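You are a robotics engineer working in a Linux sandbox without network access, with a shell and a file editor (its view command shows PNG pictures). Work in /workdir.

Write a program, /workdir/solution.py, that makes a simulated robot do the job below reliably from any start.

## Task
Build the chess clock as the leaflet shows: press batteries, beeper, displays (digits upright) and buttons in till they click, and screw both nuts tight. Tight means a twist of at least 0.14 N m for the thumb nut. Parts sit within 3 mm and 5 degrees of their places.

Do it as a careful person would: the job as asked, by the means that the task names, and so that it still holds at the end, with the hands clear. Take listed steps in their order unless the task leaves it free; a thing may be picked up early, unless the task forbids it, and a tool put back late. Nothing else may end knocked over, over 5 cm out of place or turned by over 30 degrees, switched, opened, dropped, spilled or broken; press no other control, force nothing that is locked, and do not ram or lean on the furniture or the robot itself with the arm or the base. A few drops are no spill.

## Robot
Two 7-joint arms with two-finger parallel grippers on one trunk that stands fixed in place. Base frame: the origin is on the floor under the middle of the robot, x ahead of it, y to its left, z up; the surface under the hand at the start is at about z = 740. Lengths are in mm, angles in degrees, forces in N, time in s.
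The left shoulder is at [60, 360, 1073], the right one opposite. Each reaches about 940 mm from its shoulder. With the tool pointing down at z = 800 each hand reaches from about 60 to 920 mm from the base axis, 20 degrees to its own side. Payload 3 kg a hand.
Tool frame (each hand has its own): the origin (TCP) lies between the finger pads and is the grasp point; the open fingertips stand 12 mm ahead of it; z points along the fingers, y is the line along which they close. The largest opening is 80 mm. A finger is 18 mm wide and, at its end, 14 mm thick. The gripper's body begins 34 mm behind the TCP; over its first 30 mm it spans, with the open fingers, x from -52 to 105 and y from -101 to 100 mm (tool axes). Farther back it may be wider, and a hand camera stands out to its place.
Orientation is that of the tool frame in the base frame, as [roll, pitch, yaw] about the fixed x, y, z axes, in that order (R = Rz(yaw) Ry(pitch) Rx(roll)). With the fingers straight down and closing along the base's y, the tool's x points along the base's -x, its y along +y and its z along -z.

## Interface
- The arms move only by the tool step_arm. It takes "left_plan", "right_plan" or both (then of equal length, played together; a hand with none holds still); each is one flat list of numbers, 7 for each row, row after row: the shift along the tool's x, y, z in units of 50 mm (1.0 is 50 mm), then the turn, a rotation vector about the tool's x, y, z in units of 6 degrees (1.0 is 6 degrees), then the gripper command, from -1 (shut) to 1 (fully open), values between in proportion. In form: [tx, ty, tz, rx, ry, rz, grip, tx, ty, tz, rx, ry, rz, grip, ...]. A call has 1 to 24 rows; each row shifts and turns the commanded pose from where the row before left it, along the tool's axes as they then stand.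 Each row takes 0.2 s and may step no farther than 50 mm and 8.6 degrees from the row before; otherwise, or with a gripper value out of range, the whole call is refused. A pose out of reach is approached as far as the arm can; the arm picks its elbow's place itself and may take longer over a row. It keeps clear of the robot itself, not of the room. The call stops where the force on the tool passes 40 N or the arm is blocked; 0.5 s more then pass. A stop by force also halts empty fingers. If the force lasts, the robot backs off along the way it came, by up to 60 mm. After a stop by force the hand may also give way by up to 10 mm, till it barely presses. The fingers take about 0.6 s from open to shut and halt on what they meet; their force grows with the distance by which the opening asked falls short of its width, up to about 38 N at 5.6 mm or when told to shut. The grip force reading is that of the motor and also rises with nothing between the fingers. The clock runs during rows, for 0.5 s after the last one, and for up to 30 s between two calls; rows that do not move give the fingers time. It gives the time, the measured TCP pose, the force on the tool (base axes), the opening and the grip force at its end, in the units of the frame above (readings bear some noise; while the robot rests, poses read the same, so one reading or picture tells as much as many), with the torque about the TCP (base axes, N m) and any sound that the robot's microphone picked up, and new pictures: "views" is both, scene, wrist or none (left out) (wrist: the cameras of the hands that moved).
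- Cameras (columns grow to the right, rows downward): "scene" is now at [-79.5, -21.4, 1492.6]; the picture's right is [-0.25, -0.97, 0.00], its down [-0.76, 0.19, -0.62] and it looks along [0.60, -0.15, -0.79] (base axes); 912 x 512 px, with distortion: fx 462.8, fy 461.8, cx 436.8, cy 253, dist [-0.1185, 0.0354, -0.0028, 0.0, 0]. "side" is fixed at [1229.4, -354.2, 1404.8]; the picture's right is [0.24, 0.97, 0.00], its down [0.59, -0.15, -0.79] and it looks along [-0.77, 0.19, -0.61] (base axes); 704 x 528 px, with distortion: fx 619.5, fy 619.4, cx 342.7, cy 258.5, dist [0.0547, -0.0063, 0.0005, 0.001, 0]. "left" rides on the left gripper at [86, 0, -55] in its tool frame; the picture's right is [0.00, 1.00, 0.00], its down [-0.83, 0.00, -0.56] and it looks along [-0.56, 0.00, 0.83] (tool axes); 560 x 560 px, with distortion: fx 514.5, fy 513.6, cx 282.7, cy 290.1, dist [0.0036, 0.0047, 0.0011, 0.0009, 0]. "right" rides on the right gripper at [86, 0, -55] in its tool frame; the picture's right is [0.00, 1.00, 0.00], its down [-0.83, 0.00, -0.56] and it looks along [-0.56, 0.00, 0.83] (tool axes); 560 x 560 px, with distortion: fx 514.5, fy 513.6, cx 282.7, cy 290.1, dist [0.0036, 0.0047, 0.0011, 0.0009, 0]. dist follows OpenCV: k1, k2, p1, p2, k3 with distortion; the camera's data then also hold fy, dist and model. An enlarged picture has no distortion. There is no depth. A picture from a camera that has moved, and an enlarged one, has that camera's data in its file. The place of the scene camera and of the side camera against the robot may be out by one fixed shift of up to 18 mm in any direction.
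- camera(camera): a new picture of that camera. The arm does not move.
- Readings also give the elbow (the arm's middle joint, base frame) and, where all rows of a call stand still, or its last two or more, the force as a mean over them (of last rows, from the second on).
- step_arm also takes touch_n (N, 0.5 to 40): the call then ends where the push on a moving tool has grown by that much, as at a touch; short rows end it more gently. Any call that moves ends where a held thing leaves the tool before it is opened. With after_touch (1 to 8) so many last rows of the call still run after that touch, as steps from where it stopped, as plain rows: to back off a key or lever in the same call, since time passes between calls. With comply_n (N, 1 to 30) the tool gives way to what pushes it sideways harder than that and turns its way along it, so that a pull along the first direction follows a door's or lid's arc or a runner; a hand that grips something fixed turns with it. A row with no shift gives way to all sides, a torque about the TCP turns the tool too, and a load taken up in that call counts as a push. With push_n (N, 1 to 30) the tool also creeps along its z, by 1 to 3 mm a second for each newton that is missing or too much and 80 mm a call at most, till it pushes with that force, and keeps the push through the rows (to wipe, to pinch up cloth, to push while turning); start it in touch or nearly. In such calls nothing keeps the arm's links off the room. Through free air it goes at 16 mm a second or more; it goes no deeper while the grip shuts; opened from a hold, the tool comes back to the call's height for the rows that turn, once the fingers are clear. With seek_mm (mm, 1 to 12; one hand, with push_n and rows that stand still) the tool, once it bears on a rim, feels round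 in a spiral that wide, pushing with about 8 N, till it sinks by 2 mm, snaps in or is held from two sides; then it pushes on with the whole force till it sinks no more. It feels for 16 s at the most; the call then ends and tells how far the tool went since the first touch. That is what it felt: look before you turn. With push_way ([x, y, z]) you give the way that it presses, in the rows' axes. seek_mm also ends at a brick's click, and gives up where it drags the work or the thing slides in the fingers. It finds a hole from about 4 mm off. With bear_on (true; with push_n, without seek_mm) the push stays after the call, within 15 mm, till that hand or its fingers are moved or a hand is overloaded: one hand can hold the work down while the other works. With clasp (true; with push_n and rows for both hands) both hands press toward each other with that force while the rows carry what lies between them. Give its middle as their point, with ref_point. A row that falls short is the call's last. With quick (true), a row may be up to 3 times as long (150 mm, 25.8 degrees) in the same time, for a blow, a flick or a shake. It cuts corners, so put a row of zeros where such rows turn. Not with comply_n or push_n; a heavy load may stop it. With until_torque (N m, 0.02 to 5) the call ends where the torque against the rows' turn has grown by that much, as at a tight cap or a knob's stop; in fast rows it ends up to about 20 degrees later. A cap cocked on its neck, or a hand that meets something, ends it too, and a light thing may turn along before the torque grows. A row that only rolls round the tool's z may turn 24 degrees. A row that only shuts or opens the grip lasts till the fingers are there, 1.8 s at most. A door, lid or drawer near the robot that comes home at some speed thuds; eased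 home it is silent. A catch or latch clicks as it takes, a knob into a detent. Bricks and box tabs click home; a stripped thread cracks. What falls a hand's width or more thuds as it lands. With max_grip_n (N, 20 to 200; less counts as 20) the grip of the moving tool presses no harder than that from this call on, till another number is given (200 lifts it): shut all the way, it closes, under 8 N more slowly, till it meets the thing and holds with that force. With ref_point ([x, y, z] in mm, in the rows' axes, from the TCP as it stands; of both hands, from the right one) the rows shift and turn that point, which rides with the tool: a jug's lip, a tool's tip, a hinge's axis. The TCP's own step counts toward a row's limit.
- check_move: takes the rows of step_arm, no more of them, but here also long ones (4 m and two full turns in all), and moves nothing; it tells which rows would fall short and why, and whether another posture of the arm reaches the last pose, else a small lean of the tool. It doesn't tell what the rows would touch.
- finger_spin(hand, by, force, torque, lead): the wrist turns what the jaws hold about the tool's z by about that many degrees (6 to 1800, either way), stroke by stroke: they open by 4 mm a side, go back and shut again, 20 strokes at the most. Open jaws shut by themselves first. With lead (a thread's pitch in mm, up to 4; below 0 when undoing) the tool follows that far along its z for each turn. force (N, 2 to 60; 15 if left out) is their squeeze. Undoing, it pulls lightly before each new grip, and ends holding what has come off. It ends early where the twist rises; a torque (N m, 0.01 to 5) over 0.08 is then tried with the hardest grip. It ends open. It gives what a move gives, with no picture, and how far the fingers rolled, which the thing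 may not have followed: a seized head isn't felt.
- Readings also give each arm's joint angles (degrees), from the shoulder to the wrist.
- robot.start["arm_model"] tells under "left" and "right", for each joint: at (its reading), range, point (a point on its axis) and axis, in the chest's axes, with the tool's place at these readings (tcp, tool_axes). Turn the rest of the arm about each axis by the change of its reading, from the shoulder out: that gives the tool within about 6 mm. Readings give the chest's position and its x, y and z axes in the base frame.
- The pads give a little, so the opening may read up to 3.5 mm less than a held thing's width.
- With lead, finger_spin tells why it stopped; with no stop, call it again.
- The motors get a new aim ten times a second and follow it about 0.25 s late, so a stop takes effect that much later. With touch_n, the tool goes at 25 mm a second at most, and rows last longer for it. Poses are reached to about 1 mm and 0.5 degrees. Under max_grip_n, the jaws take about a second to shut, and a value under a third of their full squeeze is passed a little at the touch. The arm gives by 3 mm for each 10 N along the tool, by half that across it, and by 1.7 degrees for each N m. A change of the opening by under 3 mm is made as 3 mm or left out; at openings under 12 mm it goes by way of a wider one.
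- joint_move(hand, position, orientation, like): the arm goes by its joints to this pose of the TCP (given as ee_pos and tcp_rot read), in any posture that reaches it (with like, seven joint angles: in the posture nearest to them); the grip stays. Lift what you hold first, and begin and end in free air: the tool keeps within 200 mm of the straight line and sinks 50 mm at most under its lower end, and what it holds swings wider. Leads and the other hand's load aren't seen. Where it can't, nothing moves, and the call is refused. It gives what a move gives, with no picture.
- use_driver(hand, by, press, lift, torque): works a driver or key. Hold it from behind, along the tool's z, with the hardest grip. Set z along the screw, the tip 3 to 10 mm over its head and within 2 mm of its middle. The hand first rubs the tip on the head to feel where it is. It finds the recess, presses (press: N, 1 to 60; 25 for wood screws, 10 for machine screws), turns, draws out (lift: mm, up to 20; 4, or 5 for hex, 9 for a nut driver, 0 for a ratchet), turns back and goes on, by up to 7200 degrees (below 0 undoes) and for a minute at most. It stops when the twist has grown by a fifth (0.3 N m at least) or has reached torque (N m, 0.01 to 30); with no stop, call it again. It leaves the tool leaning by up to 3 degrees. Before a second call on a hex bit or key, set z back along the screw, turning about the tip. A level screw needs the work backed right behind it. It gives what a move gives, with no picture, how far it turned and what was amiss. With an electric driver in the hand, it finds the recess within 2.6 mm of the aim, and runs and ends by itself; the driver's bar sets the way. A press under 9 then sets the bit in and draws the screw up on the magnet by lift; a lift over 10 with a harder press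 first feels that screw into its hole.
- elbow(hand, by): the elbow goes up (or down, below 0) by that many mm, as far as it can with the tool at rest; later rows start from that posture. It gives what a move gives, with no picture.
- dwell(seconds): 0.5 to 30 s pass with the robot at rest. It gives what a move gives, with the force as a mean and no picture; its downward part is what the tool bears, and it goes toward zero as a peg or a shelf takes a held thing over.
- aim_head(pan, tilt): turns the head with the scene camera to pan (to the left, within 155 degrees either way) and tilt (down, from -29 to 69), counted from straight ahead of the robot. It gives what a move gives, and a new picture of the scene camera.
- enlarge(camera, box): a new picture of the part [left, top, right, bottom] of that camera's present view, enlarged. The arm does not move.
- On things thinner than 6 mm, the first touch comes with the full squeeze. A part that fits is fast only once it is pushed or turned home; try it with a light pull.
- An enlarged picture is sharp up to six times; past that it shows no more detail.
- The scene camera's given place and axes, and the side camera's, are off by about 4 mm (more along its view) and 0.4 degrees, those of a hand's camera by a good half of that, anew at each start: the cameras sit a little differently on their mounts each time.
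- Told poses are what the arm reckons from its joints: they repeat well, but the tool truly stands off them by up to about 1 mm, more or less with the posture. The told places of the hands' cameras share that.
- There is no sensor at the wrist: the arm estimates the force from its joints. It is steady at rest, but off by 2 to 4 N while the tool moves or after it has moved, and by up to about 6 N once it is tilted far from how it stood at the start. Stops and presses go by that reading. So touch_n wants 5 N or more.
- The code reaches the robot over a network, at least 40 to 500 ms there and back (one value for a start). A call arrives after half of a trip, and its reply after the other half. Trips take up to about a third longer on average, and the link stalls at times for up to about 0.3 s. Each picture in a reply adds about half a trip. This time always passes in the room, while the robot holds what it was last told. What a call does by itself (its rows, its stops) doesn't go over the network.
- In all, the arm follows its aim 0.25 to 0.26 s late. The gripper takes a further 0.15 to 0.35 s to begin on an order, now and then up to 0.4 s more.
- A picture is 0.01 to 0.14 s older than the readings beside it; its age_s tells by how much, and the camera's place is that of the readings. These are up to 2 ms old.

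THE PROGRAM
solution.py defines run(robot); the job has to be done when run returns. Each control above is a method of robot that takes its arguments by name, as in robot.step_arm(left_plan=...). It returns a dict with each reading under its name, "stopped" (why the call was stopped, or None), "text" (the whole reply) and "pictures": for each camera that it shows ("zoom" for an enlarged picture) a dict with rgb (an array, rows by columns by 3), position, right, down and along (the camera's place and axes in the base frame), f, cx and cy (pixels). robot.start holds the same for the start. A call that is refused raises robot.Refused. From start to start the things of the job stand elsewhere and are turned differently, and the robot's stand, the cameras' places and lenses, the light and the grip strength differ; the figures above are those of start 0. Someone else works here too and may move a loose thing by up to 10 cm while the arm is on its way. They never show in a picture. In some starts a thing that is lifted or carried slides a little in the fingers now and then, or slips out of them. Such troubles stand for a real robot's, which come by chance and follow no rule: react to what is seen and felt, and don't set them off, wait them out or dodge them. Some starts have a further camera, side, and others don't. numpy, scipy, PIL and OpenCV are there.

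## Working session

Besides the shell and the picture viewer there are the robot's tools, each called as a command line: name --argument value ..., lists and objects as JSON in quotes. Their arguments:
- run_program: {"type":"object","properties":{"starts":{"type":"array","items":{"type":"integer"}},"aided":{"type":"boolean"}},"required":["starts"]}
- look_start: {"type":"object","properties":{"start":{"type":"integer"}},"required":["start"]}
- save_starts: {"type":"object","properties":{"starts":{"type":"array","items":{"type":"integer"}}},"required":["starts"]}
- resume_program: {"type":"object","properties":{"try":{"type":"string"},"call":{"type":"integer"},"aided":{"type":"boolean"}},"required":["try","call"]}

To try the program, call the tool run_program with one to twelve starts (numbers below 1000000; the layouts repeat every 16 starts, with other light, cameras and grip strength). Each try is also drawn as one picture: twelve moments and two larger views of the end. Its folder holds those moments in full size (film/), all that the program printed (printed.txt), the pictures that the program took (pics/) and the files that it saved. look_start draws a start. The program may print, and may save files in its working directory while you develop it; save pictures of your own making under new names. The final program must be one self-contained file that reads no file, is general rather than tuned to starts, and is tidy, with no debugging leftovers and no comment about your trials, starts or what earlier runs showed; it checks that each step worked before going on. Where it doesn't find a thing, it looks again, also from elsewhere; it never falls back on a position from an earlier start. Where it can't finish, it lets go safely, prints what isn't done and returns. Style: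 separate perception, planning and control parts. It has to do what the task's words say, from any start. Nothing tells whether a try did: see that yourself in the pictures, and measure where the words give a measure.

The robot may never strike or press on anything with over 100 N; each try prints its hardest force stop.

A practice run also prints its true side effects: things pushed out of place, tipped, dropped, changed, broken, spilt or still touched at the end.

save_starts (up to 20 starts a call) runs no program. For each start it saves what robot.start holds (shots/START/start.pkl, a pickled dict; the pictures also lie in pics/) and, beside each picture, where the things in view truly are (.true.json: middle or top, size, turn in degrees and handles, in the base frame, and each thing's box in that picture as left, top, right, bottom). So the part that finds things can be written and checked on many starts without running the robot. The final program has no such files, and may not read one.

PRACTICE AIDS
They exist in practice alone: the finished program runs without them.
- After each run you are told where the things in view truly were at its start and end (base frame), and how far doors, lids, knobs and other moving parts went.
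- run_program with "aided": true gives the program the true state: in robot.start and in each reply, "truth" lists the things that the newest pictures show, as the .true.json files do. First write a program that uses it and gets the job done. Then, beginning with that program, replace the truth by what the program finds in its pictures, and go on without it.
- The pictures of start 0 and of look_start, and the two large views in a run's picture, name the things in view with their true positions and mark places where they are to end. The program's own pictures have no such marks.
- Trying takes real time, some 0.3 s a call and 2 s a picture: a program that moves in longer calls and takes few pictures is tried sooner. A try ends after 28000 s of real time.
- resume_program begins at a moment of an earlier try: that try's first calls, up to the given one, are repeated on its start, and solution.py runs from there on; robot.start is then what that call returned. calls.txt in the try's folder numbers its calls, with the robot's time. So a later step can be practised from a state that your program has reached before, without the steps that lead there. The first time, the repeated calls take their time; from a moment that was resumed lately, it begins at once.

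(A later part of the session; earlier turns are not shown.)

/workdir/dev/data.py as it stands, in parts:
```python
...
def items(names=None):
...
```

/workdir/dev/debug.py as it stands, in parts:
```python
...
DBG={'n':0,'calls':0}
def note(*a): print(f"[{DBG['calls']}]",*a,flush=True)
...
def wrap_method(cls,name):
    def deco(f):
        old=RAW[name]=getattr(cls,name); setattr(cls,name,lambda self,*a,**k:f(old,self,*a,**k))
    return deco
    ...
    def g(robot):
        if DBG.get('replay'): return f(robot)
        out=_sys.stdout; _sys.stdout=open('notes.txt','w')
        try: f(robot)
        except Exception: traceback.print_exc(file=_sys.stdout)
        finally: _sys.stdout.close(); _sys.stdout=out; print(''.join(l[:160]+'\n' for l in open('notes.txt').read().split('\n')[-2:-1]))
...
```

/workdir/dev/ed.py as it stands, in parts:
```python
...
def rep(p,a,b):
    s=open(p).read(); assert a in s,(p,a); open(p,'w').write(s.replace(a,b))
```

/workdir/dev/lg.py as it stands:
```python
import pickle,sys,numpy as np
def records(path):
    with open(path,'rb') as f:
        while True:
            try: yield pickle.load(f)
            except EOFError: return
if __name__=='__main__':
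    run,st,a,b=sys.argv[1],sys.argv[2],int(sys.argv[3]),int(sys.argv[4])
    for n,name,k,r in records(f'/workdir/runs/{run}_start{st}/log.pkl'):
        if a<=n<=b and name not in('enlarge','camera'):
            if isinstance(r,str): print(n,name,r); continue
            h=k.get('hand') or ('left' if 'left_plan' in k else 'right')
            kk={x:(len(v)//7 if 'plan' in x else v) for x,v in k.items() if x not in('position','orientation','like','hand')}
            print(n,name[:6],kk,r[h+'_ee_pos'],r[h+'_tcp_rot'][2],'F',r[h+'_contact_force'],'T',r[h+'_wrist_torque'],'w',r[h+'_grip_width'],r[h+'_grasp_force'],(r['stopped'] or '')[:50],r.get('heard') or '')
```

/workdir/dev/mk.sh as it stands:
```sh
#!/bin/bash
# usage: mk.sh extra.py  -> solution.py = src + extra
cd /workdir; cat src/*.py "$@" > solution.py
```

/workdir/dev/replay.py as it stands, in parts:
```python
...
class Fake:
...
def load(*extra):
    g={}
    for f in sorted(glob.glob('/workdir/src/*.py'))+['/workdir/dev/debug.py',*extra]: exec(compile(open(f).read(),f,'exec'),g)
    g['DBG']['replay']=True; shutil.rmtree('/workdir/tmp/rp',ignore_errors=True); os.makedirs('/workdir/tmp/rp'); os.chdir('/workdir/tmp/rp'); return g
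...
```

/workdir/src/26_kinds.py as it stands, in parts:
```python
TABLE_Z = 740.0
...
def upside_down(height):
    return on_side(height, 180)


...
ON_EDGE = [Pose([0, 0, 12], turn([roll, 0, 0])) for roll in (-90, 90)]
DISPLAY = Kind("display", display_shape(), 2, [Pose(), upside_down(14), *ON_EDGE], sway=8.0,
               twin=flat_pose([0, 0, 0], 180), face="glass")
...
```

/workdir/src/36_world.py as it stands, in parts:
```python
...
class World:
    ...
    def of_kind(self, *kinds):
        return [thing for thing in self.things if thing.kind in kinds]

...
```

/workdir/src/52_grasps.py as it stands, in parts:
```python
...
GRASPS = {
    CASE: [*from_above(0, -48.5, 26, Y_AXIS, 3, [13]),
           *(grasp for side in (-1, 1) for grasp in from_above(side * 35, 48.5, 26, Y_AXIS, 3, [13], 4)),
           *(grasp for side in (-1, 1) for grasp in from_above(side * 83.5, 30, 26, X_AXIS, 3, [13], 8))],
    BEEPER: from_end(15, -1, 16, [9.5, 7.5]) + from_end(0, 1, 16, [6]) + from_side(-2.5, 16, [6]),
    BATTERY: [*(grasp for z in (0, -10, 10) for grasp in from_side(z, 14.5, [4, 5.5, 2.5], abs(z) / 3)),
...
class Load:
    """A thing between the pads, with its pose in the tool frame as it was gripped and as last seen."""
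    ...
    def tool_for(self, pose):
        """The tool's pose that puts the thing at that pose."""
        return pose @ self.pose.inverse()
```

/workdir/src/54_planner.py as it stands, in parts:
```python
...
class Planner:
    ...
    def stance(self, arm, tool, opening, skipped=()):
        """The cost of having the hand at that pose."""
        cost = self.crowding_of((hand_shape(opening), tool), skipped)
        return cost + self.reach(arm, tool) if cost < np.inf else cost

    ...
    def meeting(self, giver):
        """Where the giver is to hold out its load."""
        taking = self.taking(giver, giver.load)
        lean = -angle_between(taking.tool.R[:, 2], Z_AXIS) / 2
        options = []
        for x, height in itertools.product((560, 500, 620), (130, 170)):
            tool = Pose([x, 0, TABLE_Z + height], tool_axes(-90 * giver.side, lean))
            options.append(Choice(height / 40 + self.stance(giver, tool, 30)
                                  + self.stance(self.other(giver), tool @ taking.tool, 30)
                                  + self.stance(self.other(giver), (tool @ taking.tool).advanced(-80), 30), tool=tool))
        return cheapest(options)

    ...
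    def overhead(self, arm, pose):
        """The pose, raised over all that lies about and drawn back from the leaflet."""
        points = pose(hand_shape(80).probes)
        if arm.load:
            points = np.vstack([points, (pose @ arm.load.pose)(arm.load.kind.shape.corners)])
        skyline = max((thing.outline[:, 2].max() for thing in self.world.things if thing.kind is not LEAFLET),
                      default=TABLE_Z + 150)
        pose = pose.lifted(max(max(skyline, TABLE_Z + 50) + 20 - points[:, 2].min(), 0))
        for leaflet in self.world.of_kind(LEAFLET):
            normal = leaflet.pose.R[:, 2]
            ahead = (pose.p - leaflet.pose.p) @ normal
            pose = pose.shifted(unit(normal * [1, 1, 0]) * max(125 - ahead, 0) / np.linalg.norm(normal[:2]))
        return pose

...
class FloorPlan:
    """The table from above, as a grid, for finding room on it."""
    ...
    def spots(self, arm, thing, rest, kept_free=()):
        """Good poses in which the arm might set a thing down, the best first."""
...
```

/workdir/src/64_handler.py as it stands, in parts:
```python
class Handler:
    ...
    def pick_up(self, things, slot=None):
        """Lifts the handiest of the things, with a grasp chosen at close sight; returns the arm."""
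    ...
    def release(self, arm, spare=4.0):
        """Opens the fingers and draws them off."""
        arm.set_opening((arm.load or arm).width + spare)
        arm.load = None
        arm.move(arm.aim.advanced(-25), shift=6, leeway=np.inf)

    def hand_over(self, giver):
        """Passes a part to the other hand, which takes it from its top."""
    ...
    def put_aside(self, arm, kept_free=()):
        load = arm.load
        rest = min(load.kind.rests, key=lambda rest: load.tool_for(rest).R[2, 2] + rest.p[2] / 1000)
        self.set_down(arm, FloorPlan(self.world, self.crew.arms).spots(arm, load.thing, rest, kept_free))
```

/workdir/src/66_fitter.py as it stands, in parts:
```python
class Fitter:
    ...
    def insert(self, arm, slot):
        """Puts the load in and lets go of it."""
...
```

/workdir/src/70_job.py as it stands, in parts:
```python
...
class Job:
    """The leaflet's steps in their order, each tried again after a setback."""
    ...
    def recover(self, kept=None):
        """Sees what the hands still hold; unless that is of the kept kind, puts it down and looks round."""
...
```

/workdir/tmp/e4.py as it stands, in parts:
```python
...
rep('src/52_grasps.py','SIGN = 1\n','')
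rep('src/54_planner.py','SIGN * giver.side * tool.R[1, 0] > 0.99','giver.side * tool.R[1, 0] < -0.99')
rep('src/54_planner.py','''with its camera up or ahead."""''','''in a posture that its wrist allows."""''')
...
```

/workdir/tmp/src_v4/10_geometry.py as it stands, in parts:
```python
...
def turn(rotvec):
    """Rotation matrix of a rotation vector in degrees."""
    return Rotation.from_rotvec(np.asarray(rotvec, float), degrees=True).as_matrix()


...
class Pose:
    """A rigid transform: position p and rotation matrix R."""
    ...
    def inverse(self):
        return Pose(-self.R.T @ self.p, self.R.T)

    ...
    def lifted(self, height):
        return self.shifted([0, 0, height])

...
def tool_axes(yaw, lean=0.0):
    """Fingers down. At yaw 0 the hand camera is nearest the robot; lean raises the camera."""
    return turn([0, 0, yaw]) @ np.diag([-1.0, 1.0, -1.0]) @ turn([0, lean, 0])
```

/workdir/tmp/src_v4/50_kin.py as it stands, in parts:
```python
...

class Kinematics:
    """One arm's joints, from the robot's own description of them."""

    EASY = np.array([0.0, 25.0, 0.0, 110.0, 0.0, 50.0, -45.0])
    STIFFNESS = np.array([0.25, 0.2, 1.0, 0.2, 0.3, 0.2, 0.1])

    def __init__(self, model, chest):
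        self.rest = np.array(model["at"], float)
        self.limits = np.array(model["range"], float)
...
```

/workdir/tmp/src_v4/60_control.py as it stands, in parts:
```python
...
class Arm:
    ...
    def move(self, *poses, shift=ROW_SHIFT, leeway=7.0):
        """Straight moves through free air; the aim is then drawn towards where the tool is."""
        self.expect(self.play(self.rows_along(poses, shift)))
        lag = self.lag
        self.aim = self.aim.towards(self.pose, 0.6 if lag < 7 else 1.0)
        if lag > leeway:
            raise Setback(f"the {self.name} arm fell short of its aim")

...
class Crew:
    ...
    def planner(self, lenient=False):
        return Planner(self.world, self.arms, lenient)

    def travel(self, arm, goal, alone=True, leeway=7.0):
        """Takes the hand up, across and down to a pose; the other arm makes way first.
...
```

View /workdir/tmp/a.png

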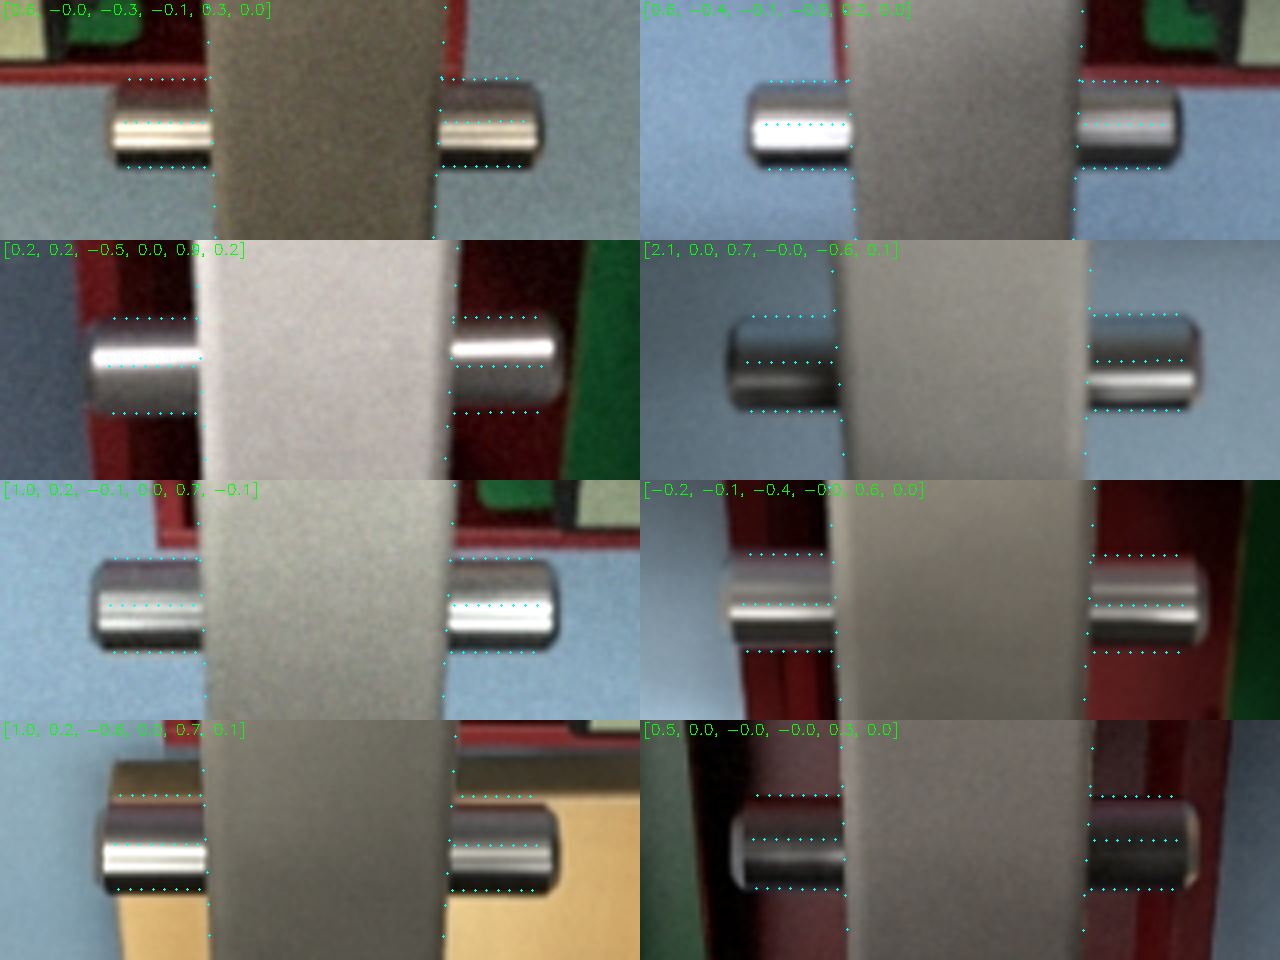

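```bash
cd /workdir && cat > tmp/flip.py <<'E'
FIRST=3
LAST="put the right display in"
@wrap_method(Job,'install')
def _(old,self,slot):
    if slot.name=='left display' and not DBG.get('flipped'):
        DBG['flipped']=1; H,W=self.handler,self.world; keep=GRASPS[DISPLAY]
        try:
            A,B=W.of_kind(DISPLAY)
            GRASPS[DISPLAY]=[g for g in keep if g.width==58 and g.pose.R[2,2]<-0.999]
            arm=H.pick_up([A]); GRASPS[DISPLAY]=keep
            arm.load.pose=arm.load.gripped=arm.load.pose@upside_down(14)
            H.put_aside(H.hand_over(arm))
            GRASPS[DISPLAY]=[g for g in keep if g.width==58 and -0.93<g.pose.R[2,2]<-0.85 and g.pose.R[2,0]>0]
            arm=H.pick_up([B]); GRASPS[DISPLAY]=keep; L=arm.load
            P=self.crew.planner()
            poses=[p.lifted(14) for r in ON_EDGE for p in FloorPlan(W,self.crew.arms).spots(arm,B,r)]
            poses=[p for p in poses if L.tool_for(p).R[2,2]<-0.2]
            pose=next(p for p in poses if P.stance(arm,L.tool_for(p),70)<25)
            self.crew.travel(arm,L.tool_for(pose).lifted(60)); arm.move(L.tool_for(pose),shift=10); H.release(arm,8); arm.move(arm.aim.lifted(80))
        except Exception: traceback.print_exc(file=_sys.stdout)
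        GRASPS[DISPLAY]=keep
        note('FLIPPED'); self.recover()
    old(self,slot)
E
dev/mk.sh dev/debug.py tmp/flip.py; python3 -c "import solution"
```

```text
(no output)
```

run_program --starts '[0,5,1044,13]' --aided true

```text
start 0: the program ran to its end; ended at 456 s after 277 calls; force stops 0; side effects: none; picture: runs/038_start0/film.png
truly, at the start (base frame, mm): clock case middle [690.0, -85.0, 764.0], turned 90.0 degrees; circuit board middle [441.0, 133.0, 755.0], turned 103.0 degrees; rocker bar middle [522.0, -280.0, 760.0], turned -90.0 degrees; clock cover middle [676.0, -288.0, 754.0], turned -74.0 degrees; white plunger middle [454.0, -529.0, 758.0], turned -108.0 degrees; black plunger middle [568.0, -211.0, 758.0], turned 171.0 degrees; battery middle [553.0, -32.0, 747.0], turned 137.0 degrees; battery middle [554.0, -147.0, 747.0], turned -3.0 degrees; beeper middle [495.0, -6.0, 747.0], turned 149.0 degrees; clock display middle [470.0, 251.0, 757.0], turned 166.0 degrees; clock display middle [586.0, 266.0, 758.0], turned 41.0 degrees; push button middle [511.0, -112.0, 746.0], turned -17.0 degrees; push button middle [397.0, -384.0, 746.0], turned -87.0 degrees; push button middle [443.0, -345.0, 754.0], turned -89.0 degrees; push button middle [613.0, -414.0, 746.0], turned 67.0 degrees; thumb nut middle [419.0, -121.0, 747.0], turned 83.0 degrees
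truly, at the end (base frame, mm): clock case middle [690.0, -85.0, 764.0], turned 90.0 degrees; circuit board middle [705.0, -85.0, 770.0], turned 90.0 degrees; rocker bar middle [522.0, -280.0, 760.0], turned -90.0 degrees; clock cover middle [676.0, -288.0, 754.0], turned -74.0 degrees; white plunger middle [454.0, -529.0, 758.0], turned -108.0 degrees; black plunger middle [568.0, -211.0, 758.0], turned 171.0 degrees; battery middle [553.0, -32.0, 747.0], turned 137.0 degrees; battery middle [554.0, -147.0, 747.0], turned -3.0 degrees; beeper middle [495.0, -6.0, 747.0], turned 149.0 degrees; clock display middle [693.0, -127.0, 773.0], turned 90.0 degrees; clock display middle [693.0, -43.0, 773.0], turned 90.0 degrees; push button middle [511.0, -112.0, 746.0], turned -17.0 degrees; push button middle [397.0, -384.0, 746.0], turned -87.0 degrees; push button middle [443.0, -345.0, 754.0], turned -89.0 degrees; push button middle [613.0, -414.0, 746.0], turned 67.0 degrees; thumb nut middle [419.0, -121.0, 747.0], turned 83.0 degrees
The chess clock is built.

start 5: the program ran to its end; ended at 487 s after 265 calls; force stops 0; side effects: none; picture: runs/038_start5/film.png
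truly, at the start (base frame, mm): clock case middle [587.0, -93.0, 764.0], turned -87.0 degrees; circuit board middle [750.0, 259.0, 759.0], turned 14.0 degrees; rocker bar middle [572.0, -280.0, 760.0], turned -90.0 degrees; clock cover middle [726.0, -316.0, 754.0], turned -77.0 degrees; white plunger middle [601.0, -447.0, 766.0], turned -140.0 degrees; black plunger middle [651.0, -442.0, 758.0], turned 37.0 degrees; battery middle [465.0, 281.0, 747.0], turned 39.0 degrees; battery middle [554.0, 40.0, 747.0], turned 11.0 degrees; beeper middle [501.0, -156.0, 747.0], turned 67.0 degrees; clock display middle [510.0, 114.0, 751.0], turned -50.0 degrees; clock display middle [608.0, 121.0, 755.0], turned -19.0 degrees; push button middle [630.0, -330.0, 746.0], turned -166.0 degrees; push button middle [713.0, -52.0, 746.0], turned 108.0 degrees; push button middle [690.0, -147.0, 746.0], turned 5.0 degrees; push button middle [560.0, -534.0, 746.0], turned 48.0 degrees; thumb nut middle [444.0, -299.0, 747.0], turned 174.0 degrees
truly, at the end (base frame, mm): clock case middle [587.0, -93.0, 764.0], turned -87.0 degrees; circuit board middle [573.0, -94.0, 770.0], turned -87.0 degrees; rocker bar middle [572.0, -280.0, 760.0], turned -90.0 degrees; clock cover middle [726.0, -316.0, 754.0], turned -77.0 degrees; white plunger middle [601.0, -447.0, 766.0], turned -140.0 degrees; black plunger middle [651.0, -442.0, 758.0], turned 37.0 degrees; battery middle [465.0, 281.0, 747.0], turned 39.0 degrees; battery middle [554.0, 40.0, 747.0], turned 11.0 degrees; beeper middle [501.0, -156.0, 747.0], turned 67.0 degrees; clock display middle [587.0, -136.0, 773.0], turned -87.0 degrees; clock display middle [583.0, -52.0, 773.0], turned -87.0 degrees; push button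 middle [630.0, -330.0, 746.0], turned -166.0 degrees; push button middle [713.0, -52.0, 746.0], turned 108.0 degrees; push button middle [690.0, -147.0, 746.0], turned 5.0 degrees; push button middle [560.0, -534.0, 746.0], turned 48.0 degrees; thumb nut middle [444.0, -299.0, 747.0], turned 174.0 degrees
The chess clock is built.

start 1044: the program ran to its end; ended at 422 s after 270 calls; force stops 0; side effects: none; picture: runs/038_start1044/film.png
truly, at the start (base frame, mm): clock case middle [610.0, -30.0, 764.0], turned -90.0 degrees; circuit board middle [599.0, 169.0, 763.0], turned -168.0 degrees; rocker bar middle [572.0, -230.0, 760.0], turned -90.0 degrees; clock cover middle [790.0, -337.0, 754.0], turned -30.0 degrees; white plunger middle [481.0, -50.0, 758.0], turned 117.0 degrees; black plunger middle [426.0, -258.0, 758.0], turned -174.0 degrees; battery middle [499.0, 58.0, 747.0], turned -48.0 degrees; battery middle [760.0, 169.0, 747.0], turned 135.0 degrees; beeper middle [516.0, -90.0, 747.0], turned 152.0 degrees; clock display middle [433.0, 202.0, 747.0], turned 110.0 degrees; clock display middle [698.0, 4.0, 747.0], turned 77.0 degrees; push button middle [760.0, -60.0, 746.0], turned -87.0 degrees; push button middle [541.0, -288.0, 754.0], turned -166.0 degrees; push button middle [548.0, -136.0, 746.0], turned -2.0 degrees; push button middle [690.0, -477.0, 746.0], turned -175.0 degrees; thumb nut middle [449.0, -437.0, 747.0], turned 173.0 degrees
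truly, at the end (base frame, mm): clock case middle [610.0, -30.0, 764.0], turned -90.0 degrees; circuit board middle [595.0, -30.0, 770.0], turned -90.0 degrees; rocker bar middle [572.0, -230.0, 760.0], turned -90.0 degrees; clock cover middle [790.0, -337.0, 754.0], turned -30.0 degrees; white plunger middle [481.0, -50.0, 758.0], turned 117.0 degrees; black plunger middle [426.0, -258.0, 758.0], turned -174.0 degrees; battery middle [499.0, 58.0, 747.0], turned -48.0 degrees; battery middle [760.0, 169.0, 747.0], turned 135.0 degrees; beeper middle [516.0, -90.0, 747.0], turned 152.0 degrees; clock display middle [607.0, -72.0, 773.0], turned -90.0 degrees; clock display middle [607.0, 12.0, 773.0], turned -90.0 degrees; push button middle [760.0, -60.0, 746.0], turned -87.0 degrees; push button middle [541.0, -288.0, 754.0], turned -166.0 degrees; push button middle [548.0, -136.0, 746.0], turned -2.0 degrees; push button middle [690.0, -477.0, 746.0], turned -175.0 degrees; thumb nut middle [449.0, -437.0, 747.0], turned 173.0 degrees
The chess clock is built.

start 13: the program ran to its end; ended at 616 s after 366 calls; force stops 2, the hardest at 40 N; side effects: none; picture: runs/038_start13/film.png
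truly, at the start (base frame, mm): clock case middle [633.0, 39.0, 764.0], turned -91.0 degrees; circuit board middle [671.0, 226.0, 762.0], turned 85.0 degrees; rocker bar middle [566.0, -158.0, 760.0], turned -88.0 degrees; clock cover middle [704.0, -198.0, 754.0], turned -97.0 degrees; white plunger middle [787.0, -369.0, 758.0], turned 93.0 degrees; black plunger middle [560.0, -394.0, 758.0], turned 17.0 degrees; battery middle [516.0, 447.0, 747.0], turned 17.0 degrees; battery middle [491.0, 196.0, 755.0], turned 161.0 degrees; beeper middle [435.0, 227.0, 747.0], turned 69.0 degrees; clock display middle [521.0, 64.0, 747.0], turned 103.0 degrees; clock display middle [460.0, 106.0, 747.0], turned -90.0 degrees; push button middle [754.0, 77.0, 746.0], turned -82.0 degrees; push button middle [468.0, 17.0, 746.0], turned -54.0 degrees; push button middle [591.0, -249.0, 754.0], turned -102.0 degrees; push button middle [528.0, -124.0, 754.0], turned -60.0 degrees; thumb nut middle [425.0, -372.0, 747.0], turned -2.0 degrees
truly, at the end (base frame, mm): clock case middle [634.0, 38.0, 764.0], turned -91.0 degrees; circuit board middle [620.0, 38.0, 770.0], turned -91.0 degrees; rocker bar middle [568.0, -157.0, 760.0], turned -88.0 degrees; clock cover middle [704.0, -198.0, 754.0], turned -97.0 degrees; white plunger middle [787.0, -369.0, 758.0], turned 93.0 degrees; black plunger middle [560.0, -394.0, 758.0], turned 17.0 degrees; battery middle [516.0, 447.0, 747.0], turned 17.0 degrees; battery middle [491.0, 196.0, 755.0], turned 161.0 degrees; beeper middle [435.0, 227.0, 747.0], turned 69.0 degrees; clock display middle [633.0, 79.0, 773.0], turned -91.0 degrees; clock display middle [631.0, -5.0, 773.0], turned -91.0 degrees; push button middle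 [754.0, 77.0, 746.0], turned -82.0 degrees; push button middle [468.0, 17.0, 746.0], turned -54.0 degrees; push button middle [592.0, -251.0, 755.0], turned 169.0 degrees; push button middle [528.0, -126.0, 755.0], turned -150.0 degrees; thumb nut middle [425.0, -372.0, 747.0], turned -2.0 degrees
The chess clock is built.
```

```bash
cd /workdir && for s in 0 5 1044 13; do echo "--- $s"; grep -v "feel\|clock \[\|close \|frame\|swing" runs/038_start$s/notes.txt | awk '/FLIPPED/{f=1} f||/SB|!|Trace|Error/' | cut -c1-125 | head -48; done
```

```text
--- 0
Traceback (most recent call last):
[161] FLIPPED
[165]  held display [1.0, 0.1, -0.2, 0.0, 1.6, 0.0] sup0.86 
[169]  DOWN display left at [710.  70. 740.], turned 90.0, tilted 0.0
[185]  survey unseen []
[185] == left display
[185]  pick display right 7 [709.4, 70.5, 746.9]
[192]  measured display [709.6, 70.4, 746.8] tilt0.0 d [-0.0, -0.3, 0.5] sup [0.65, 0.72]
[200]  grip right display 23.0 at [2.9, 0.0, 21.0] err [-0.0, -0.2, 0.2, 0.3, 0.2, 0.3]
[204]  held display [0.1, -0.2, -0.2, 0.0, -0.2, 0.0] sup0.82 
[207]  held display [-0.0, -0.1, -0.2, 0.0, -0.2, 0.0] sup0.76 
[214]    ! step_arm snap stopped in row 12 (right hand): the force on the tool changed by as much as was asked; the commanded
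[216] == right display
[216]  pick display left 10 [427.6, 18.8, 750.7]
[226]  measured display [429.9, 18.2, 746.6] tilt180.0 d [-0.4, 0.1, -0.9] sup [0.84, 0.7]
[234]  grip left display 56.9 at [-0.2, 0.0, 2.8] err [0.2, -0.1, 0.2, 0.2, 0.3, 0.1]
[235]  handover
[238]  held display [0.3, 0.0, 0.0, -0.1, -0.2, 0.0] sup0.70 
[246]  across [-0.3, 0.5, -0.2, 0.7, 0.1, 0.0] sup0.78
[251]  grip right display 22.6 at [0.1, 0.0, 20.0] err [-0.2, 0.3, -0.2, -0.0, 0.2, 0.2]
[260]  held display [0.8, -0.4, -0.2, 0.0, 0.6, 0.0] sup0.76 
[263]  held display [0.4, -0.4, -0.3, -0.0, 0.1, 0.1] sup0.75 
[271]    ! step_arm snap stopped in row 17 (right hand): the force on the tool changed by as much as was asked; the commanded
The chess clock is built.
--- 5
Traceback (most recent call last):
[156] FLIPPED
[160]  held display [0.7, -0.1, 0.1, 0.0, 0.9, -0.0] sup0.90 
[164]  DOWN display left at [480.  10. 740.], turned -90.0, tilted 0.0
[174]  survey unseen []
[174] == left display
[174]  pick display right 6 [478.1, 10.4, 748.1]
[181]  measured display [479.4, 10.9, 747.2] tilt0.0 d [-0.0, 0.0, 0.5] sup [0.65, 0.82]
[189]  grip right display 23.0 at [-3.1, 0.0, 20.8] err [0.2, 0.1, 0.4, -0.1, 0.0, -0.0]
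[193]  held display [0.1, -0.2, 0.1, -0.0, 0.3, -0.0] sup0.78 
[196]  held display [-0.0, -0.3, 0.3, -0.1, 0.3, 0.2] sup0.71 
[204]    ! step_arm snap stopped in row 15 (right hand): the force on the tool changed by as much as was asked; the commanded
[206] == right display
[206]  pick display left 10 [480.4, 109.3, 748.5]
[215]  measured display [480.3, 109.4, 747.8] tilt180.0 d [-0.1, 0.2, -0.0] sup [0.87, 0.67]
[223]  grip left display 56.9 at [-0.1, 0.0, 3.7] err [0.2, -0.0, -0.7, -0.1, -0.2, 0.2]
[224]  handover
[230]  held display [1.6, 0.4, 1.2, 0.0, 1.8, -0.0] sup0.64 
[238]  across [-0.4, 0.3, 1.5, 0.4, -0.0, -0.3] sup0.74
[243]  grip right display 23.0 at [-0.3, 0.0, 19.7] err [0.2, 0.5, 0.1, -0.3, 0.1, 0.2]
[251]  held display [0.3, -0.2, 0.2, 0.1, 0.6, -0.2] sup0.77 
[254]  held display [0.0, -0.2, 0.3, 0.0, 0.4, -0.0] sup0.73 
[261]    ! step_arm snap stopped in row 11 (right hand): the force on the tool changed by as much as was asked; the commanded
The chess clock is built.
--- 1044
Traceback (most recent call last):
[156] FLIPPED
[160]  held display [0.1, 0.0, 0.3, 0.2, 1.5, -0.2] sup0.72 
[164]  DOWN display right at [710.   0. 740.], turned 90.0, tilted 0.0
[178]  survey unseen []
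[178] == left display
[178]  pick display right 9 [711.0, -0.4, 747.0]
[185]  measured display [711.2, -1.1, 746.5] tilt0.0 d [0.3, -1.0, 0.3] sup [0.52, 0.7]
[193]  grip right display 22.8 at [-5.7, 0.0, 22.1] err [-0.0, 0.4, -0.0, -0.1, -0.1, -0.1]
[198]  held display [-0.4, 0.0, 0.3, 0.0, 0.6, -0.0] sup0.82 
[201]  held display [-0.5, 0.1, 0.4, 0.0, 0.7, -0.0] sup0.84 
[208]    ! step_arm snap stopped in row 12 (right hand): the force on the tool changed by as much as was asked; the commanded
[210] == right display
[210]  pick display left 10 [439.7, 20.5, 747.6]
[220]  measured display [440.8, 19.4, 746.8] tilt180.0 d [-0.5, -0.3, -1.6] sup [0.74, 0.73]
[228]  grip left display 57.0 at [0.6, 0.0, 3.3] err [-0.6, -0.4, -0.3, -0.0, -0.4, -0.1]
[229]  handover
[232]  held display [-0.1, -0.1, -0.1, -0.1, -0.4, 0.0] sup0.71 
[240]  across [0.0, 0.5, -0.4, 1.1, 0.1, -0.0] sup0.73
[245]  grip right display 22.8 at [0.1, 0.0, 20.2] err [-0.1, 0.1, -0.4, 0.1, 0.1, 0.2]
[253]  held display [0.0, -0.1, -0.6, 0.1, -0.7, 0.0] sup0.68 
[256]  held display [-0.0, -0.1, -0.5, 0.1, 0.2, -0.0] sup0.72 
[264]    ! step_arm snap stopped in row 15 (right hand): the force on the tool changed by as much as was asked; the commanded
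The chess clock is built.
--- 13
Traceback (most recent call last):
[162] FLIPPED
[167]  held display [0.5, 0.2, 0.7, -0.1, 1.0, 0.2] sup0.88 
[171]  DOWN display left at [520.  70. 740.], turned -90.0, tilted 0.0
[181]  survey unseen []
[181] == left display
[181]  pick display left 7 [520.3, 69.7, 746.8]
[188]  measured display [520.3, 69.7, 747.3] tilt0.0 d [0.1, -0.0, -0.3] sup [0.71, 0.63]
[196]  grip left display 22.9 at [3.4, 0.0, 20.8] err [-0.5, -0.0, 0.5, 0.1, -0.0, 0.1]
[200]  held display [0.4, 0.2, 0.2, -0.1, 0.0, 0.0] sup0.71 
[203]  held display [0.2, 0.1, 0.4, -0.0, 0.0, 0.2] sup0.69 
[211]    ! step_arm snap stopped in row 15 (left hand): the force on the tool changed by as much as was asked; the commanded 
[213] == right display
[213]  pick display left 10 [451.5, 100.6, 748.6]
[220]  measured display [451.2, 100.4, 746.8] tilt180.0 d [0.7, 0.2, -1.5] sup [0.84, 0.77]
[228]  grip left display 57.0 at [0.2, 0.0, 2.8] err [-0.2, 0.0, 0.2, -0.0, 0.3, -0.0]
[229]  handover
[233]  held display [2.1, -0.7, -1.7, -0.0, 1.8, 0.0] sup0.88 SLID
[238]    ! step_arm  stopped in row 2 (right hand): the force on the tool passed its limit at 40 N (the readings are from aft
[238]  SB the right arm was stopped: stopped in row 2 (right hand): the force on the tool passed its limit at 40 N (the readi
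Setback: the right arm was stopped: stopped in row 2 (right hand): the force on the tool passed its limit at 40 N (the readin
[245]  held display [0.0, 0.1, 0.2, 0.0, -0.4, -0.0] sup0.72 
[250]  DOWN display left at [520.  80. 754.], turned -90.0, tilted 180.0
[259]  survey unseen []
[259] == right display
[259]  pick display left 10 [520.4, 80.5, 748.9]
[267]  measured display [521.0, 80.5, 746.7] tilt180.0 d [-0.4, -0.1, -1.0] sup [0.9, 0.79]
[275]  grip left display 57.0 at [-0.3, 0.0, 2.8] err [0.3, -0.1, 0.2, 0.1, -0.0, -0.2]
[276]  handover
[279]  held display [0.3, 0.2, -0.1, -0.1, 1.8, 0.1] sup0.77 
[284]    ! step_arm  stopped in row 2 (right hand): the force on the tool passed its limit at 40 N (the readings are from aft
[284]  SB the right arm was stopped: stopped in row 2 (right hand): the force on the tool passed its limit at 40 N (the readi
Setback: the right arm was stopped: stopped in row 2 (right hand): the force on the tool passed its limit at 40 N (the readin
[291]  held display [0.7, 0.1, -0.1, -0.0, -0.4, 0.0] sup0.70 
[295]  DOWN display left at [520.  80. 754.], turned -90.0, tilted 180.0
[306]  survey unseen []
[306] == right display
[306]  pick display left 10 [518.8, 78.8, 749.1]
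[313]  measured display [520.4, 79.2, 746.8] tilt180.0 d [0.9, -0.2, -1.3] sup [0.84, 0.79]
[321]  grip left display 57.0 at [0.8, 0.0, 2.8] err [-0.8, 0.0, 0.2, 0.0, -0.1, 0.3]
[322]  handover
[328]  held display [0.5, 0.3, 0.0, 0.1, 1.7, -0.1] sup0.71 
[336]  across [0.0, 1.1, 0.6, -1.2, 0.4, -0.3] sup0.73
[341]  grip right display 23.2 at [0.2, 0.0, 19.6] err [-0.1, 0.5, 0.2, 0.1, -0.3, 0.3]
[349]  held display [-0.5, -0.1, -0.3, 0.1, -0.5, -0.0] sup0.73 
[352]  held display [-0.7, -0.1, -0.1, 0.0, -0.5, -0.2] sup0.75 
[360]    ! step_arm snap stopped in row 18 (right hand): the force on the tool changed by as much as was asked; the commanded
The chess clock is built.
```

```bash
cd /workdir && grep -A6 Traceback runs/038_start13/notes.txt | tail -3; awk -F'[][]' '$2>=229&&$2<=238||$2>=279&&$2<=284||$2>=322&&$2<=333' runs/038_start13/notes.txt | grep swing; python3 - <<'E'
import sys; sys.path.insert(0,'/workdir/dev')
from lg import records
import numpy as np
for n,name,k,r in records('/workdir/runs/038_start13/log.pkl'):
    if 230<=n<=238 or 328<=n<=332:
        print(n,name,{a:(len(b)//7 if 'plan' in a else b) for a,b in k.items() if a not in('like','box')} if name!='joint_move' else '', 'R',r['right_ee_pos'],r['right_tcp_rot'],r['right_joint angles'],'E',r['right_elbow'],r['right_contact_force'],'L',r['left_ee_pos'])
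E
ls runs/038_start13/film | head -20
```

```text
[162] FLIPPED
[167]  held display [0.5, 0.2, 0.7, -0.1, 1.0, 0.2] sup0.88 
[171]  DOWN display left at [520.  70. 740.], turned -90.0, tilted 0.0
[325]  swing [-47.0, 87.7, 80.9, 117.4, 21.6, 21.3, -115.1] [12.8, 31.6, 4.5, 111.7, 102.1, 78.3, -144.8]
230 step_arm {'left_plan': 24} R [430.5, -600.7, 1000.9] [-179.9, 0.0, -180.0] [-31.2, -12.7, -1.8, 144.1, -0.6, 48.6, -32.6] E [67.9, -367.8, 1398.8] [-0.6, 0.3, -0.9] L [494.6, 9.7, 908.6]
231 step_arm {'left_plan': 3} R [430.5, -600.9, 1000.8] [-179.9, 0.0, -180.0] [-31.2, -12.7, -1.8, 144.1, -0.6, 48.7, -32.6] E [67.9, -367.8, 1398.8] [-0.6, 0.0, -0.7] L [500.2, -0.8, 919.4]
232 step_arm {'left_plan': 4} R [430.4, -600.9, 1000.8] [-179.9, 0.0, -180.0] [-31.2, -12.8, -1.8, 144.1, -0.6, 48.6, -32.6] E [67.9, -367.8, 1398.8] [-0.6, 0.0, -0.7] L [499.9, -1.2, 869.7]
00_0s.png
01_32s.png
02_66s.png
03_104s.png
04_132s.png
05_165s.png
06_209s.png
07_260s.png
08_309s.png
09_418s.png
10_503s.png
11_616s.pngTraceback (most recent call last):
  File "<stdin>", line 6, in <module>
KeyError: 'right_ee_pos'
```

```bash
cd /workdir && python3 - <<'E'
import sys; sys.path.insert(0,'/workdir/dev')
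from lg import records
import numpy as np
for n,name,k,r in records('/workdir/runs/038_start13/log.pkl'):
    if (234<=n<=238 or 329<=n<=333) and 'right_ee_pos' in r:
        print(n,name,{a:(len(b)//7 if 'plan' in a else b) for a,b in k.items() if a not in('like','box')} if name!='joint_move' else '', 'R',r['right_ee_pos'],r['right_tcp_rot'],r['right_joint angles'],'E',r['right_elbow'],r['right_contact_force'], r['stopped'])
        if n==238: print(r['text'][:900])
E
sed -n 20,81p src/50_kin.py
```

```text
234 step_arm {'right_plan': 16} R [498.0, -91.8, 915.9] [88.2, 0.1, 180.0] [-7.3, 25.5, 15.7, 135.6, 94.8, 83.2, -71.2] E [269.1, -364.0, 1324.0] [-0.8, -1.7, 0.7] None
235 step_arm {'right_plan': 3} R [498.1, -92.1, 865.2] [88.1, 0.1, 179.8] [-6.8, 34.0, 14.7, 132.1, 93.9, 82.6, -76.1] E [304.1, -367.7, 1290.0] [-1.6, -0.2, 0.4] None
236 step_arm {'right_plan': 1} R [498.8, -93.9, 900.7] [88.3, 0.0, 179.6] [-7.5, 27.9, 15.5, 134.9, 94.6, 82.8, -72.7] E [279.1, -367.1, 1314.9] [-1.8, -0.8, -0.1] None
238 step_arm {'right_plan': 2} R [498.2, -90.9, 850.2] [87.7, 0.0, 179.9] [-6.8, 36.9, 14.6, 130.6, 93.5, 82.6, -77.3] E [314.1, -369.0, 1277.8] [-3.5, -0.4, 3.8] stopped in row 2 (right hand): the force on the tool passed its limit at 40 N (the readings are from after the stop); the commanded pose is now the measured one
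time_s: 388.2
left_ee_pos: [500.0, -1.1, 869.7]
left_tcp_rot: [-162.7, 89.7, 107.2]
left_contact_force: [1.6, -4.3, 0.8]
left_wrist_torque: [0.45, 0.18, 0.16]
left_grip_width: 57.0
left_grasp_force: 33.6
left_joint angles: [-17.5, 41.7, 38.6, 127.4, 96.1, 62.7, -166.5]
left_elbow: [322.0, 388.0, 1266.0]
right_ee_pos: [498.2, -90.9, 850.2]
right_tcp_rot: [87.7, 0.0, 179.9]
right_contact_force: [-3.5, -0.4, 3.8]
right_wrist_torque: [-0.55, 0.23, -0.02]
right_grip_width: 80.0
right_grasp_force: 0.0
right_joint angles: [-6.8, 36.9, 14.6, 130.6, 93.5, 82.6, -77.3]
right_elbow: [314.1, -369.0, 1277.8]
right joints allow a turn about the tool's z of: [190.0, -130.0]
chest position: [0.2, 0.0, 1073.1]
chest axes: [[1.0, 0.0, -0.0001], [0.0, 1.0, 0.0001], [0.0001, -0.0001, 1.0]]
head pan, tilt: [-6.0, 47.1]
stops so far: 1, the hardest at 40 N
stopped in row 2 (right hand): the force on the tool 
329 step_arm {'right_plan': 18} R [618.9, -93.8, 914.8] [88.3, -0.2, -179.9] [-8.0, 38.1, 15.9, 113.2, 90.0, 80.8, -60.4] E [318.1, -373.0, 1273.1] [-1.9, -1.9, -1.2] None
330 step_arm {'right_plan': 2} R [619.4, -93.7, 906.9] [88.3, -0.2, 179.9] [-7.9, 39.2, 15.8, 112.6, 89.9, 80.6, -61.0] E [321.9, -373.8, 1268.0] [-1.5, -1.8, -0.5] None
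331 step_arm {'right_plan': 1} R [619.5, -95.4, 941.3] [88.4, -0.3, 179.9] [-8.6, 34.4, 16.5, 114.7, 90.4, 80.8, -58.3] E [305.1, -373.0, 1289.0] [-2.2, -2.3, -0.3] None
333 step_arm {'right_plan': 2} R [619.4, -92.8, 871.5] [88.2, -0.1, 179.6] [-7.7, 44.1, 15.7, 110.3, 89.6, 80.1, -63.7] E [336.9, -375.2, 1245.0] [-1.1, 0.1, 0.1] None

    def chain(self, joints):
        """Points on the joint axes, the axes and the tool's pose."""
        moved, points, axes = Pose(), [], []
        for point, axis, rot in zip(self.points, self.axes,
                                    turn(self.axes * (joints - self.rest)[:, None])):
            points.append(moved(point))
            axes.append(moved.R @ axis)
            moved = moved @ Pose(point - rot @ point, rot)
        return np.array(points), np.array(axes), moved @ self.tool

    def strain(self, joints):
        """How awkward a posture is: far from the easy one, near a limit, or stretched out."""
        room = np.minimum(joints - self.limits[:, 0], self.limits[:, 1] - joints)
        return float(np.linalg.norm(self.STIFFNESS * (joints - self.EASY))
                     + 2 * np.maximum(25 - room, 0).sum() + 2 * max(60 - joints[3], 0))

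    def settle(self, target, seed, bias=None, margin=7.0):
        """Joints that reach target, found from seed and drawn towards bias; None if it fails."""
        low, high = self.limits[:, 0] + margin, self.limits[:, 1] - margin
        low[3] = max(low[3], 36.0)
        bias = self.EASY if bias is None else bias
        joints = np.clip(seed, low, high)
        for step in range(40):
            points, axes, tool = self.chain(joints)
            miss = target.offset_from(tool) * [1, 1, 1, 4, 4, 4]
            slopes = np.vstack([np.radians(np.cross(axes, tool.p - points)).T, 4 * axes.T])
            pull = (0.05 * self.STIFFNESS) ** 2
            change, free = np.zeros(7), np.ones(7, bool)
            for _ in range(3):
                part = slopes[:, free]
                change[:] = 0
                change[free] = np.linalg.solve(
                    part.T @ part + np.diag(pull[free] + 0.002 + 1e-3 * np.linalg.norm(miss)),
                    part.T @ miss + (pull * (bias - joints))[free])
                stuck = ((joints <= low) & (change < 0)) | ((joints >= high) & (change > 0))
                if not stuck.any():
                    break
                free &= ~stuck
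            change *= min(1.0, 30 / max(np.abs(change).max(), 1e-9))
            joints = np.clip(joints + change, low, high)
            if np.abs(change).max() < 0.3:
                break
        miss = target.offset_from(self.chain(joints)[2])
        return joints if np.linalg.norm(miss[:3]) < 1.5 and np.linalg.norm(miss[3:]) < 1 else None

    def posture(self, target):
        """The least awkward joints for a tool pose, or None where it is out of reach."""
        wrist = target.p - 207 * target.R[:, 2]
        if np.linalg.norm(wrist - self.shoulder) > 810:
            return None
        seed = self.EASY.copy()
        seed[0] = heading(wrist - self.shoulder) * self.axes[0, 2]
        _, axes, tool = self.chain(seed)
        tipped = shortest_turn(tool.R[:, 2], target.R[:, 2])
        roll = turn_of(target.R @ (tipped @ tool.R).T) @ (tipped @ axes[6])
        found = []
        for last in seed[6] + roll + np.array([-360.0, 0.0, 360.0]):
            if self.limits[6, 0] - 50 < last < self.limits[6, 1] + 50:
                found.append(self.settle(target, np.r_[seed[:6], last]))
        return min((joints for joints in found if joints is not None), key=self.strain, default=None)
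```

```bash
cd /workdir && python3 - <<'E'
import sys; sys.path.insert(0,'dev')
from ed import *
rep('src/50_kin.py','wrist = target.p - 207 * target.R[:, 2]','wrist = target(WRIST)')
s=open('src/50_kin.py').read(); i=s.index('class Kinematics')
s=s[:i]+'''WRIST = np.array([0.0, 0.0, -207.0])        # in the tool frame


def wrist_bottom(tool):
    """How low the wrist's joints may hang with the tool at that pose."""
    return tool(WRIST)[2] - 145 * np.sin(np.radians(tool.tilt))


'''+s[i:]
open('src/50_kin.py','w').write(s)
rep('src/54_planner.py','''tool_axes(-90 * giver.side, lean))
''','''tool_axes(-90 * giver.side, lean))
            tool = tool.lifted(max(TABLE_Z + 100 - wrist_bottom(tool), 0))
''')
rep('src/54_planner.py','''+ 20 - points[:, 2].min(), 0))''','''+ 20 - min(points[:, 2].min(), wrist_bottom(pose)), 0))''')
rep('tmp/flip.py','p.lifted(14) for r in ON_EDGE for p in FloorPlan(W,self.crew.arms).spots(arm,B,r)]','p.lifted(h) for h in (8,16,25,35) for r in ON_EDGE for p in FloorPlan(W,self.crew.arms).spots(arm,B,r)[:60]]')
rep('tmp/flip.py','''g.pose.R[2,0]>0]''','''g.pose.R[2,0]*SG>0]''')
rep('tmp/flip.py','''            poses=[p for p in poses if L.tool_for(p).R[2,2]<-0.2]
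''','''            poses=[Pose(p.p,L.tool_for(p).R@turn([0,a,0])@L.pose.R) for p in poses if L.tool_for(p).R[2,2]<-0.2 for a in (15,-15)]
            poses=[p for p in poses if L.tool_for(p).R[2,2]<-0.5]
''')
rep('tmp/flip.py','FIRST=3','FIRST=3; SG=-1')
E
head -12 src/50_kin.py; dev/mk.sh dev/debug.py tmp/flip.py; cat > tmp/t8.py <<'E'
import sys; sys.path.insert(0,'/workdir/dev')
from replay import *
g=load(); globals().update(g)
run_='/workdir/runs/031_start0'
g['STATE']=pickle.load(open(glob.glob(run_+'/s*_board.pkl')[0],'rb'))
job=Job(Fake(run_)); W=job.world; B=W.of_kind(DISPLAY)[0]; arm=job.crew.arms[0]; P=job.crew.planner()
for SG in (1,-1):
    gr=[g for g in GRASPS[DISPLAY] if g.width==58 and -0.93<g.pose.R[2,2]<-0.85 and g.pose.R[2,0]*SG>0][0]; L=Load(B,gr.pose.inverse(),58)
    poses=[p.lifted(h) for h in (8,16,25,35) for r in ON_EDGE for p in FloorPlan(W,job.crew.arms).spots(arm,B,r)[:20]]
    poses=[Pose(p.p,L.tool_for(p).R@turn([0,a,0])@L.pose.R) for p in poses if L.tool_for(p).R[2,2]<-0.2 for a in (15,-15)]
    poses=[p for p in poses if L.tool_for(p).R[2,2]<-0.5]
    print(SG,len(poses),next((p for p in poses if P.stance(arm,L.tool_for(p),70)<25),None))
E
python3 tmp/t8.py
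```

```text
# ======================================================================================
# Planning: reach, clearance and the choice of grasps
# ======================================================================================


WRIST = np.array([0.0, 0.0, -207.0])        # in the tool frame


def wrist_bottom(tool):
    """How low the wrist's joints may hang with the tool at that pose."""
    return tool(WRIST)[2] - 145 * np.sin(np.radians(tool.tilt))

1 80 at [430.  30. 787.], turned 90.0, tilted 75.0
-1 80 at [430.  30. 760.], turned -90.0, tilted 75.0
```

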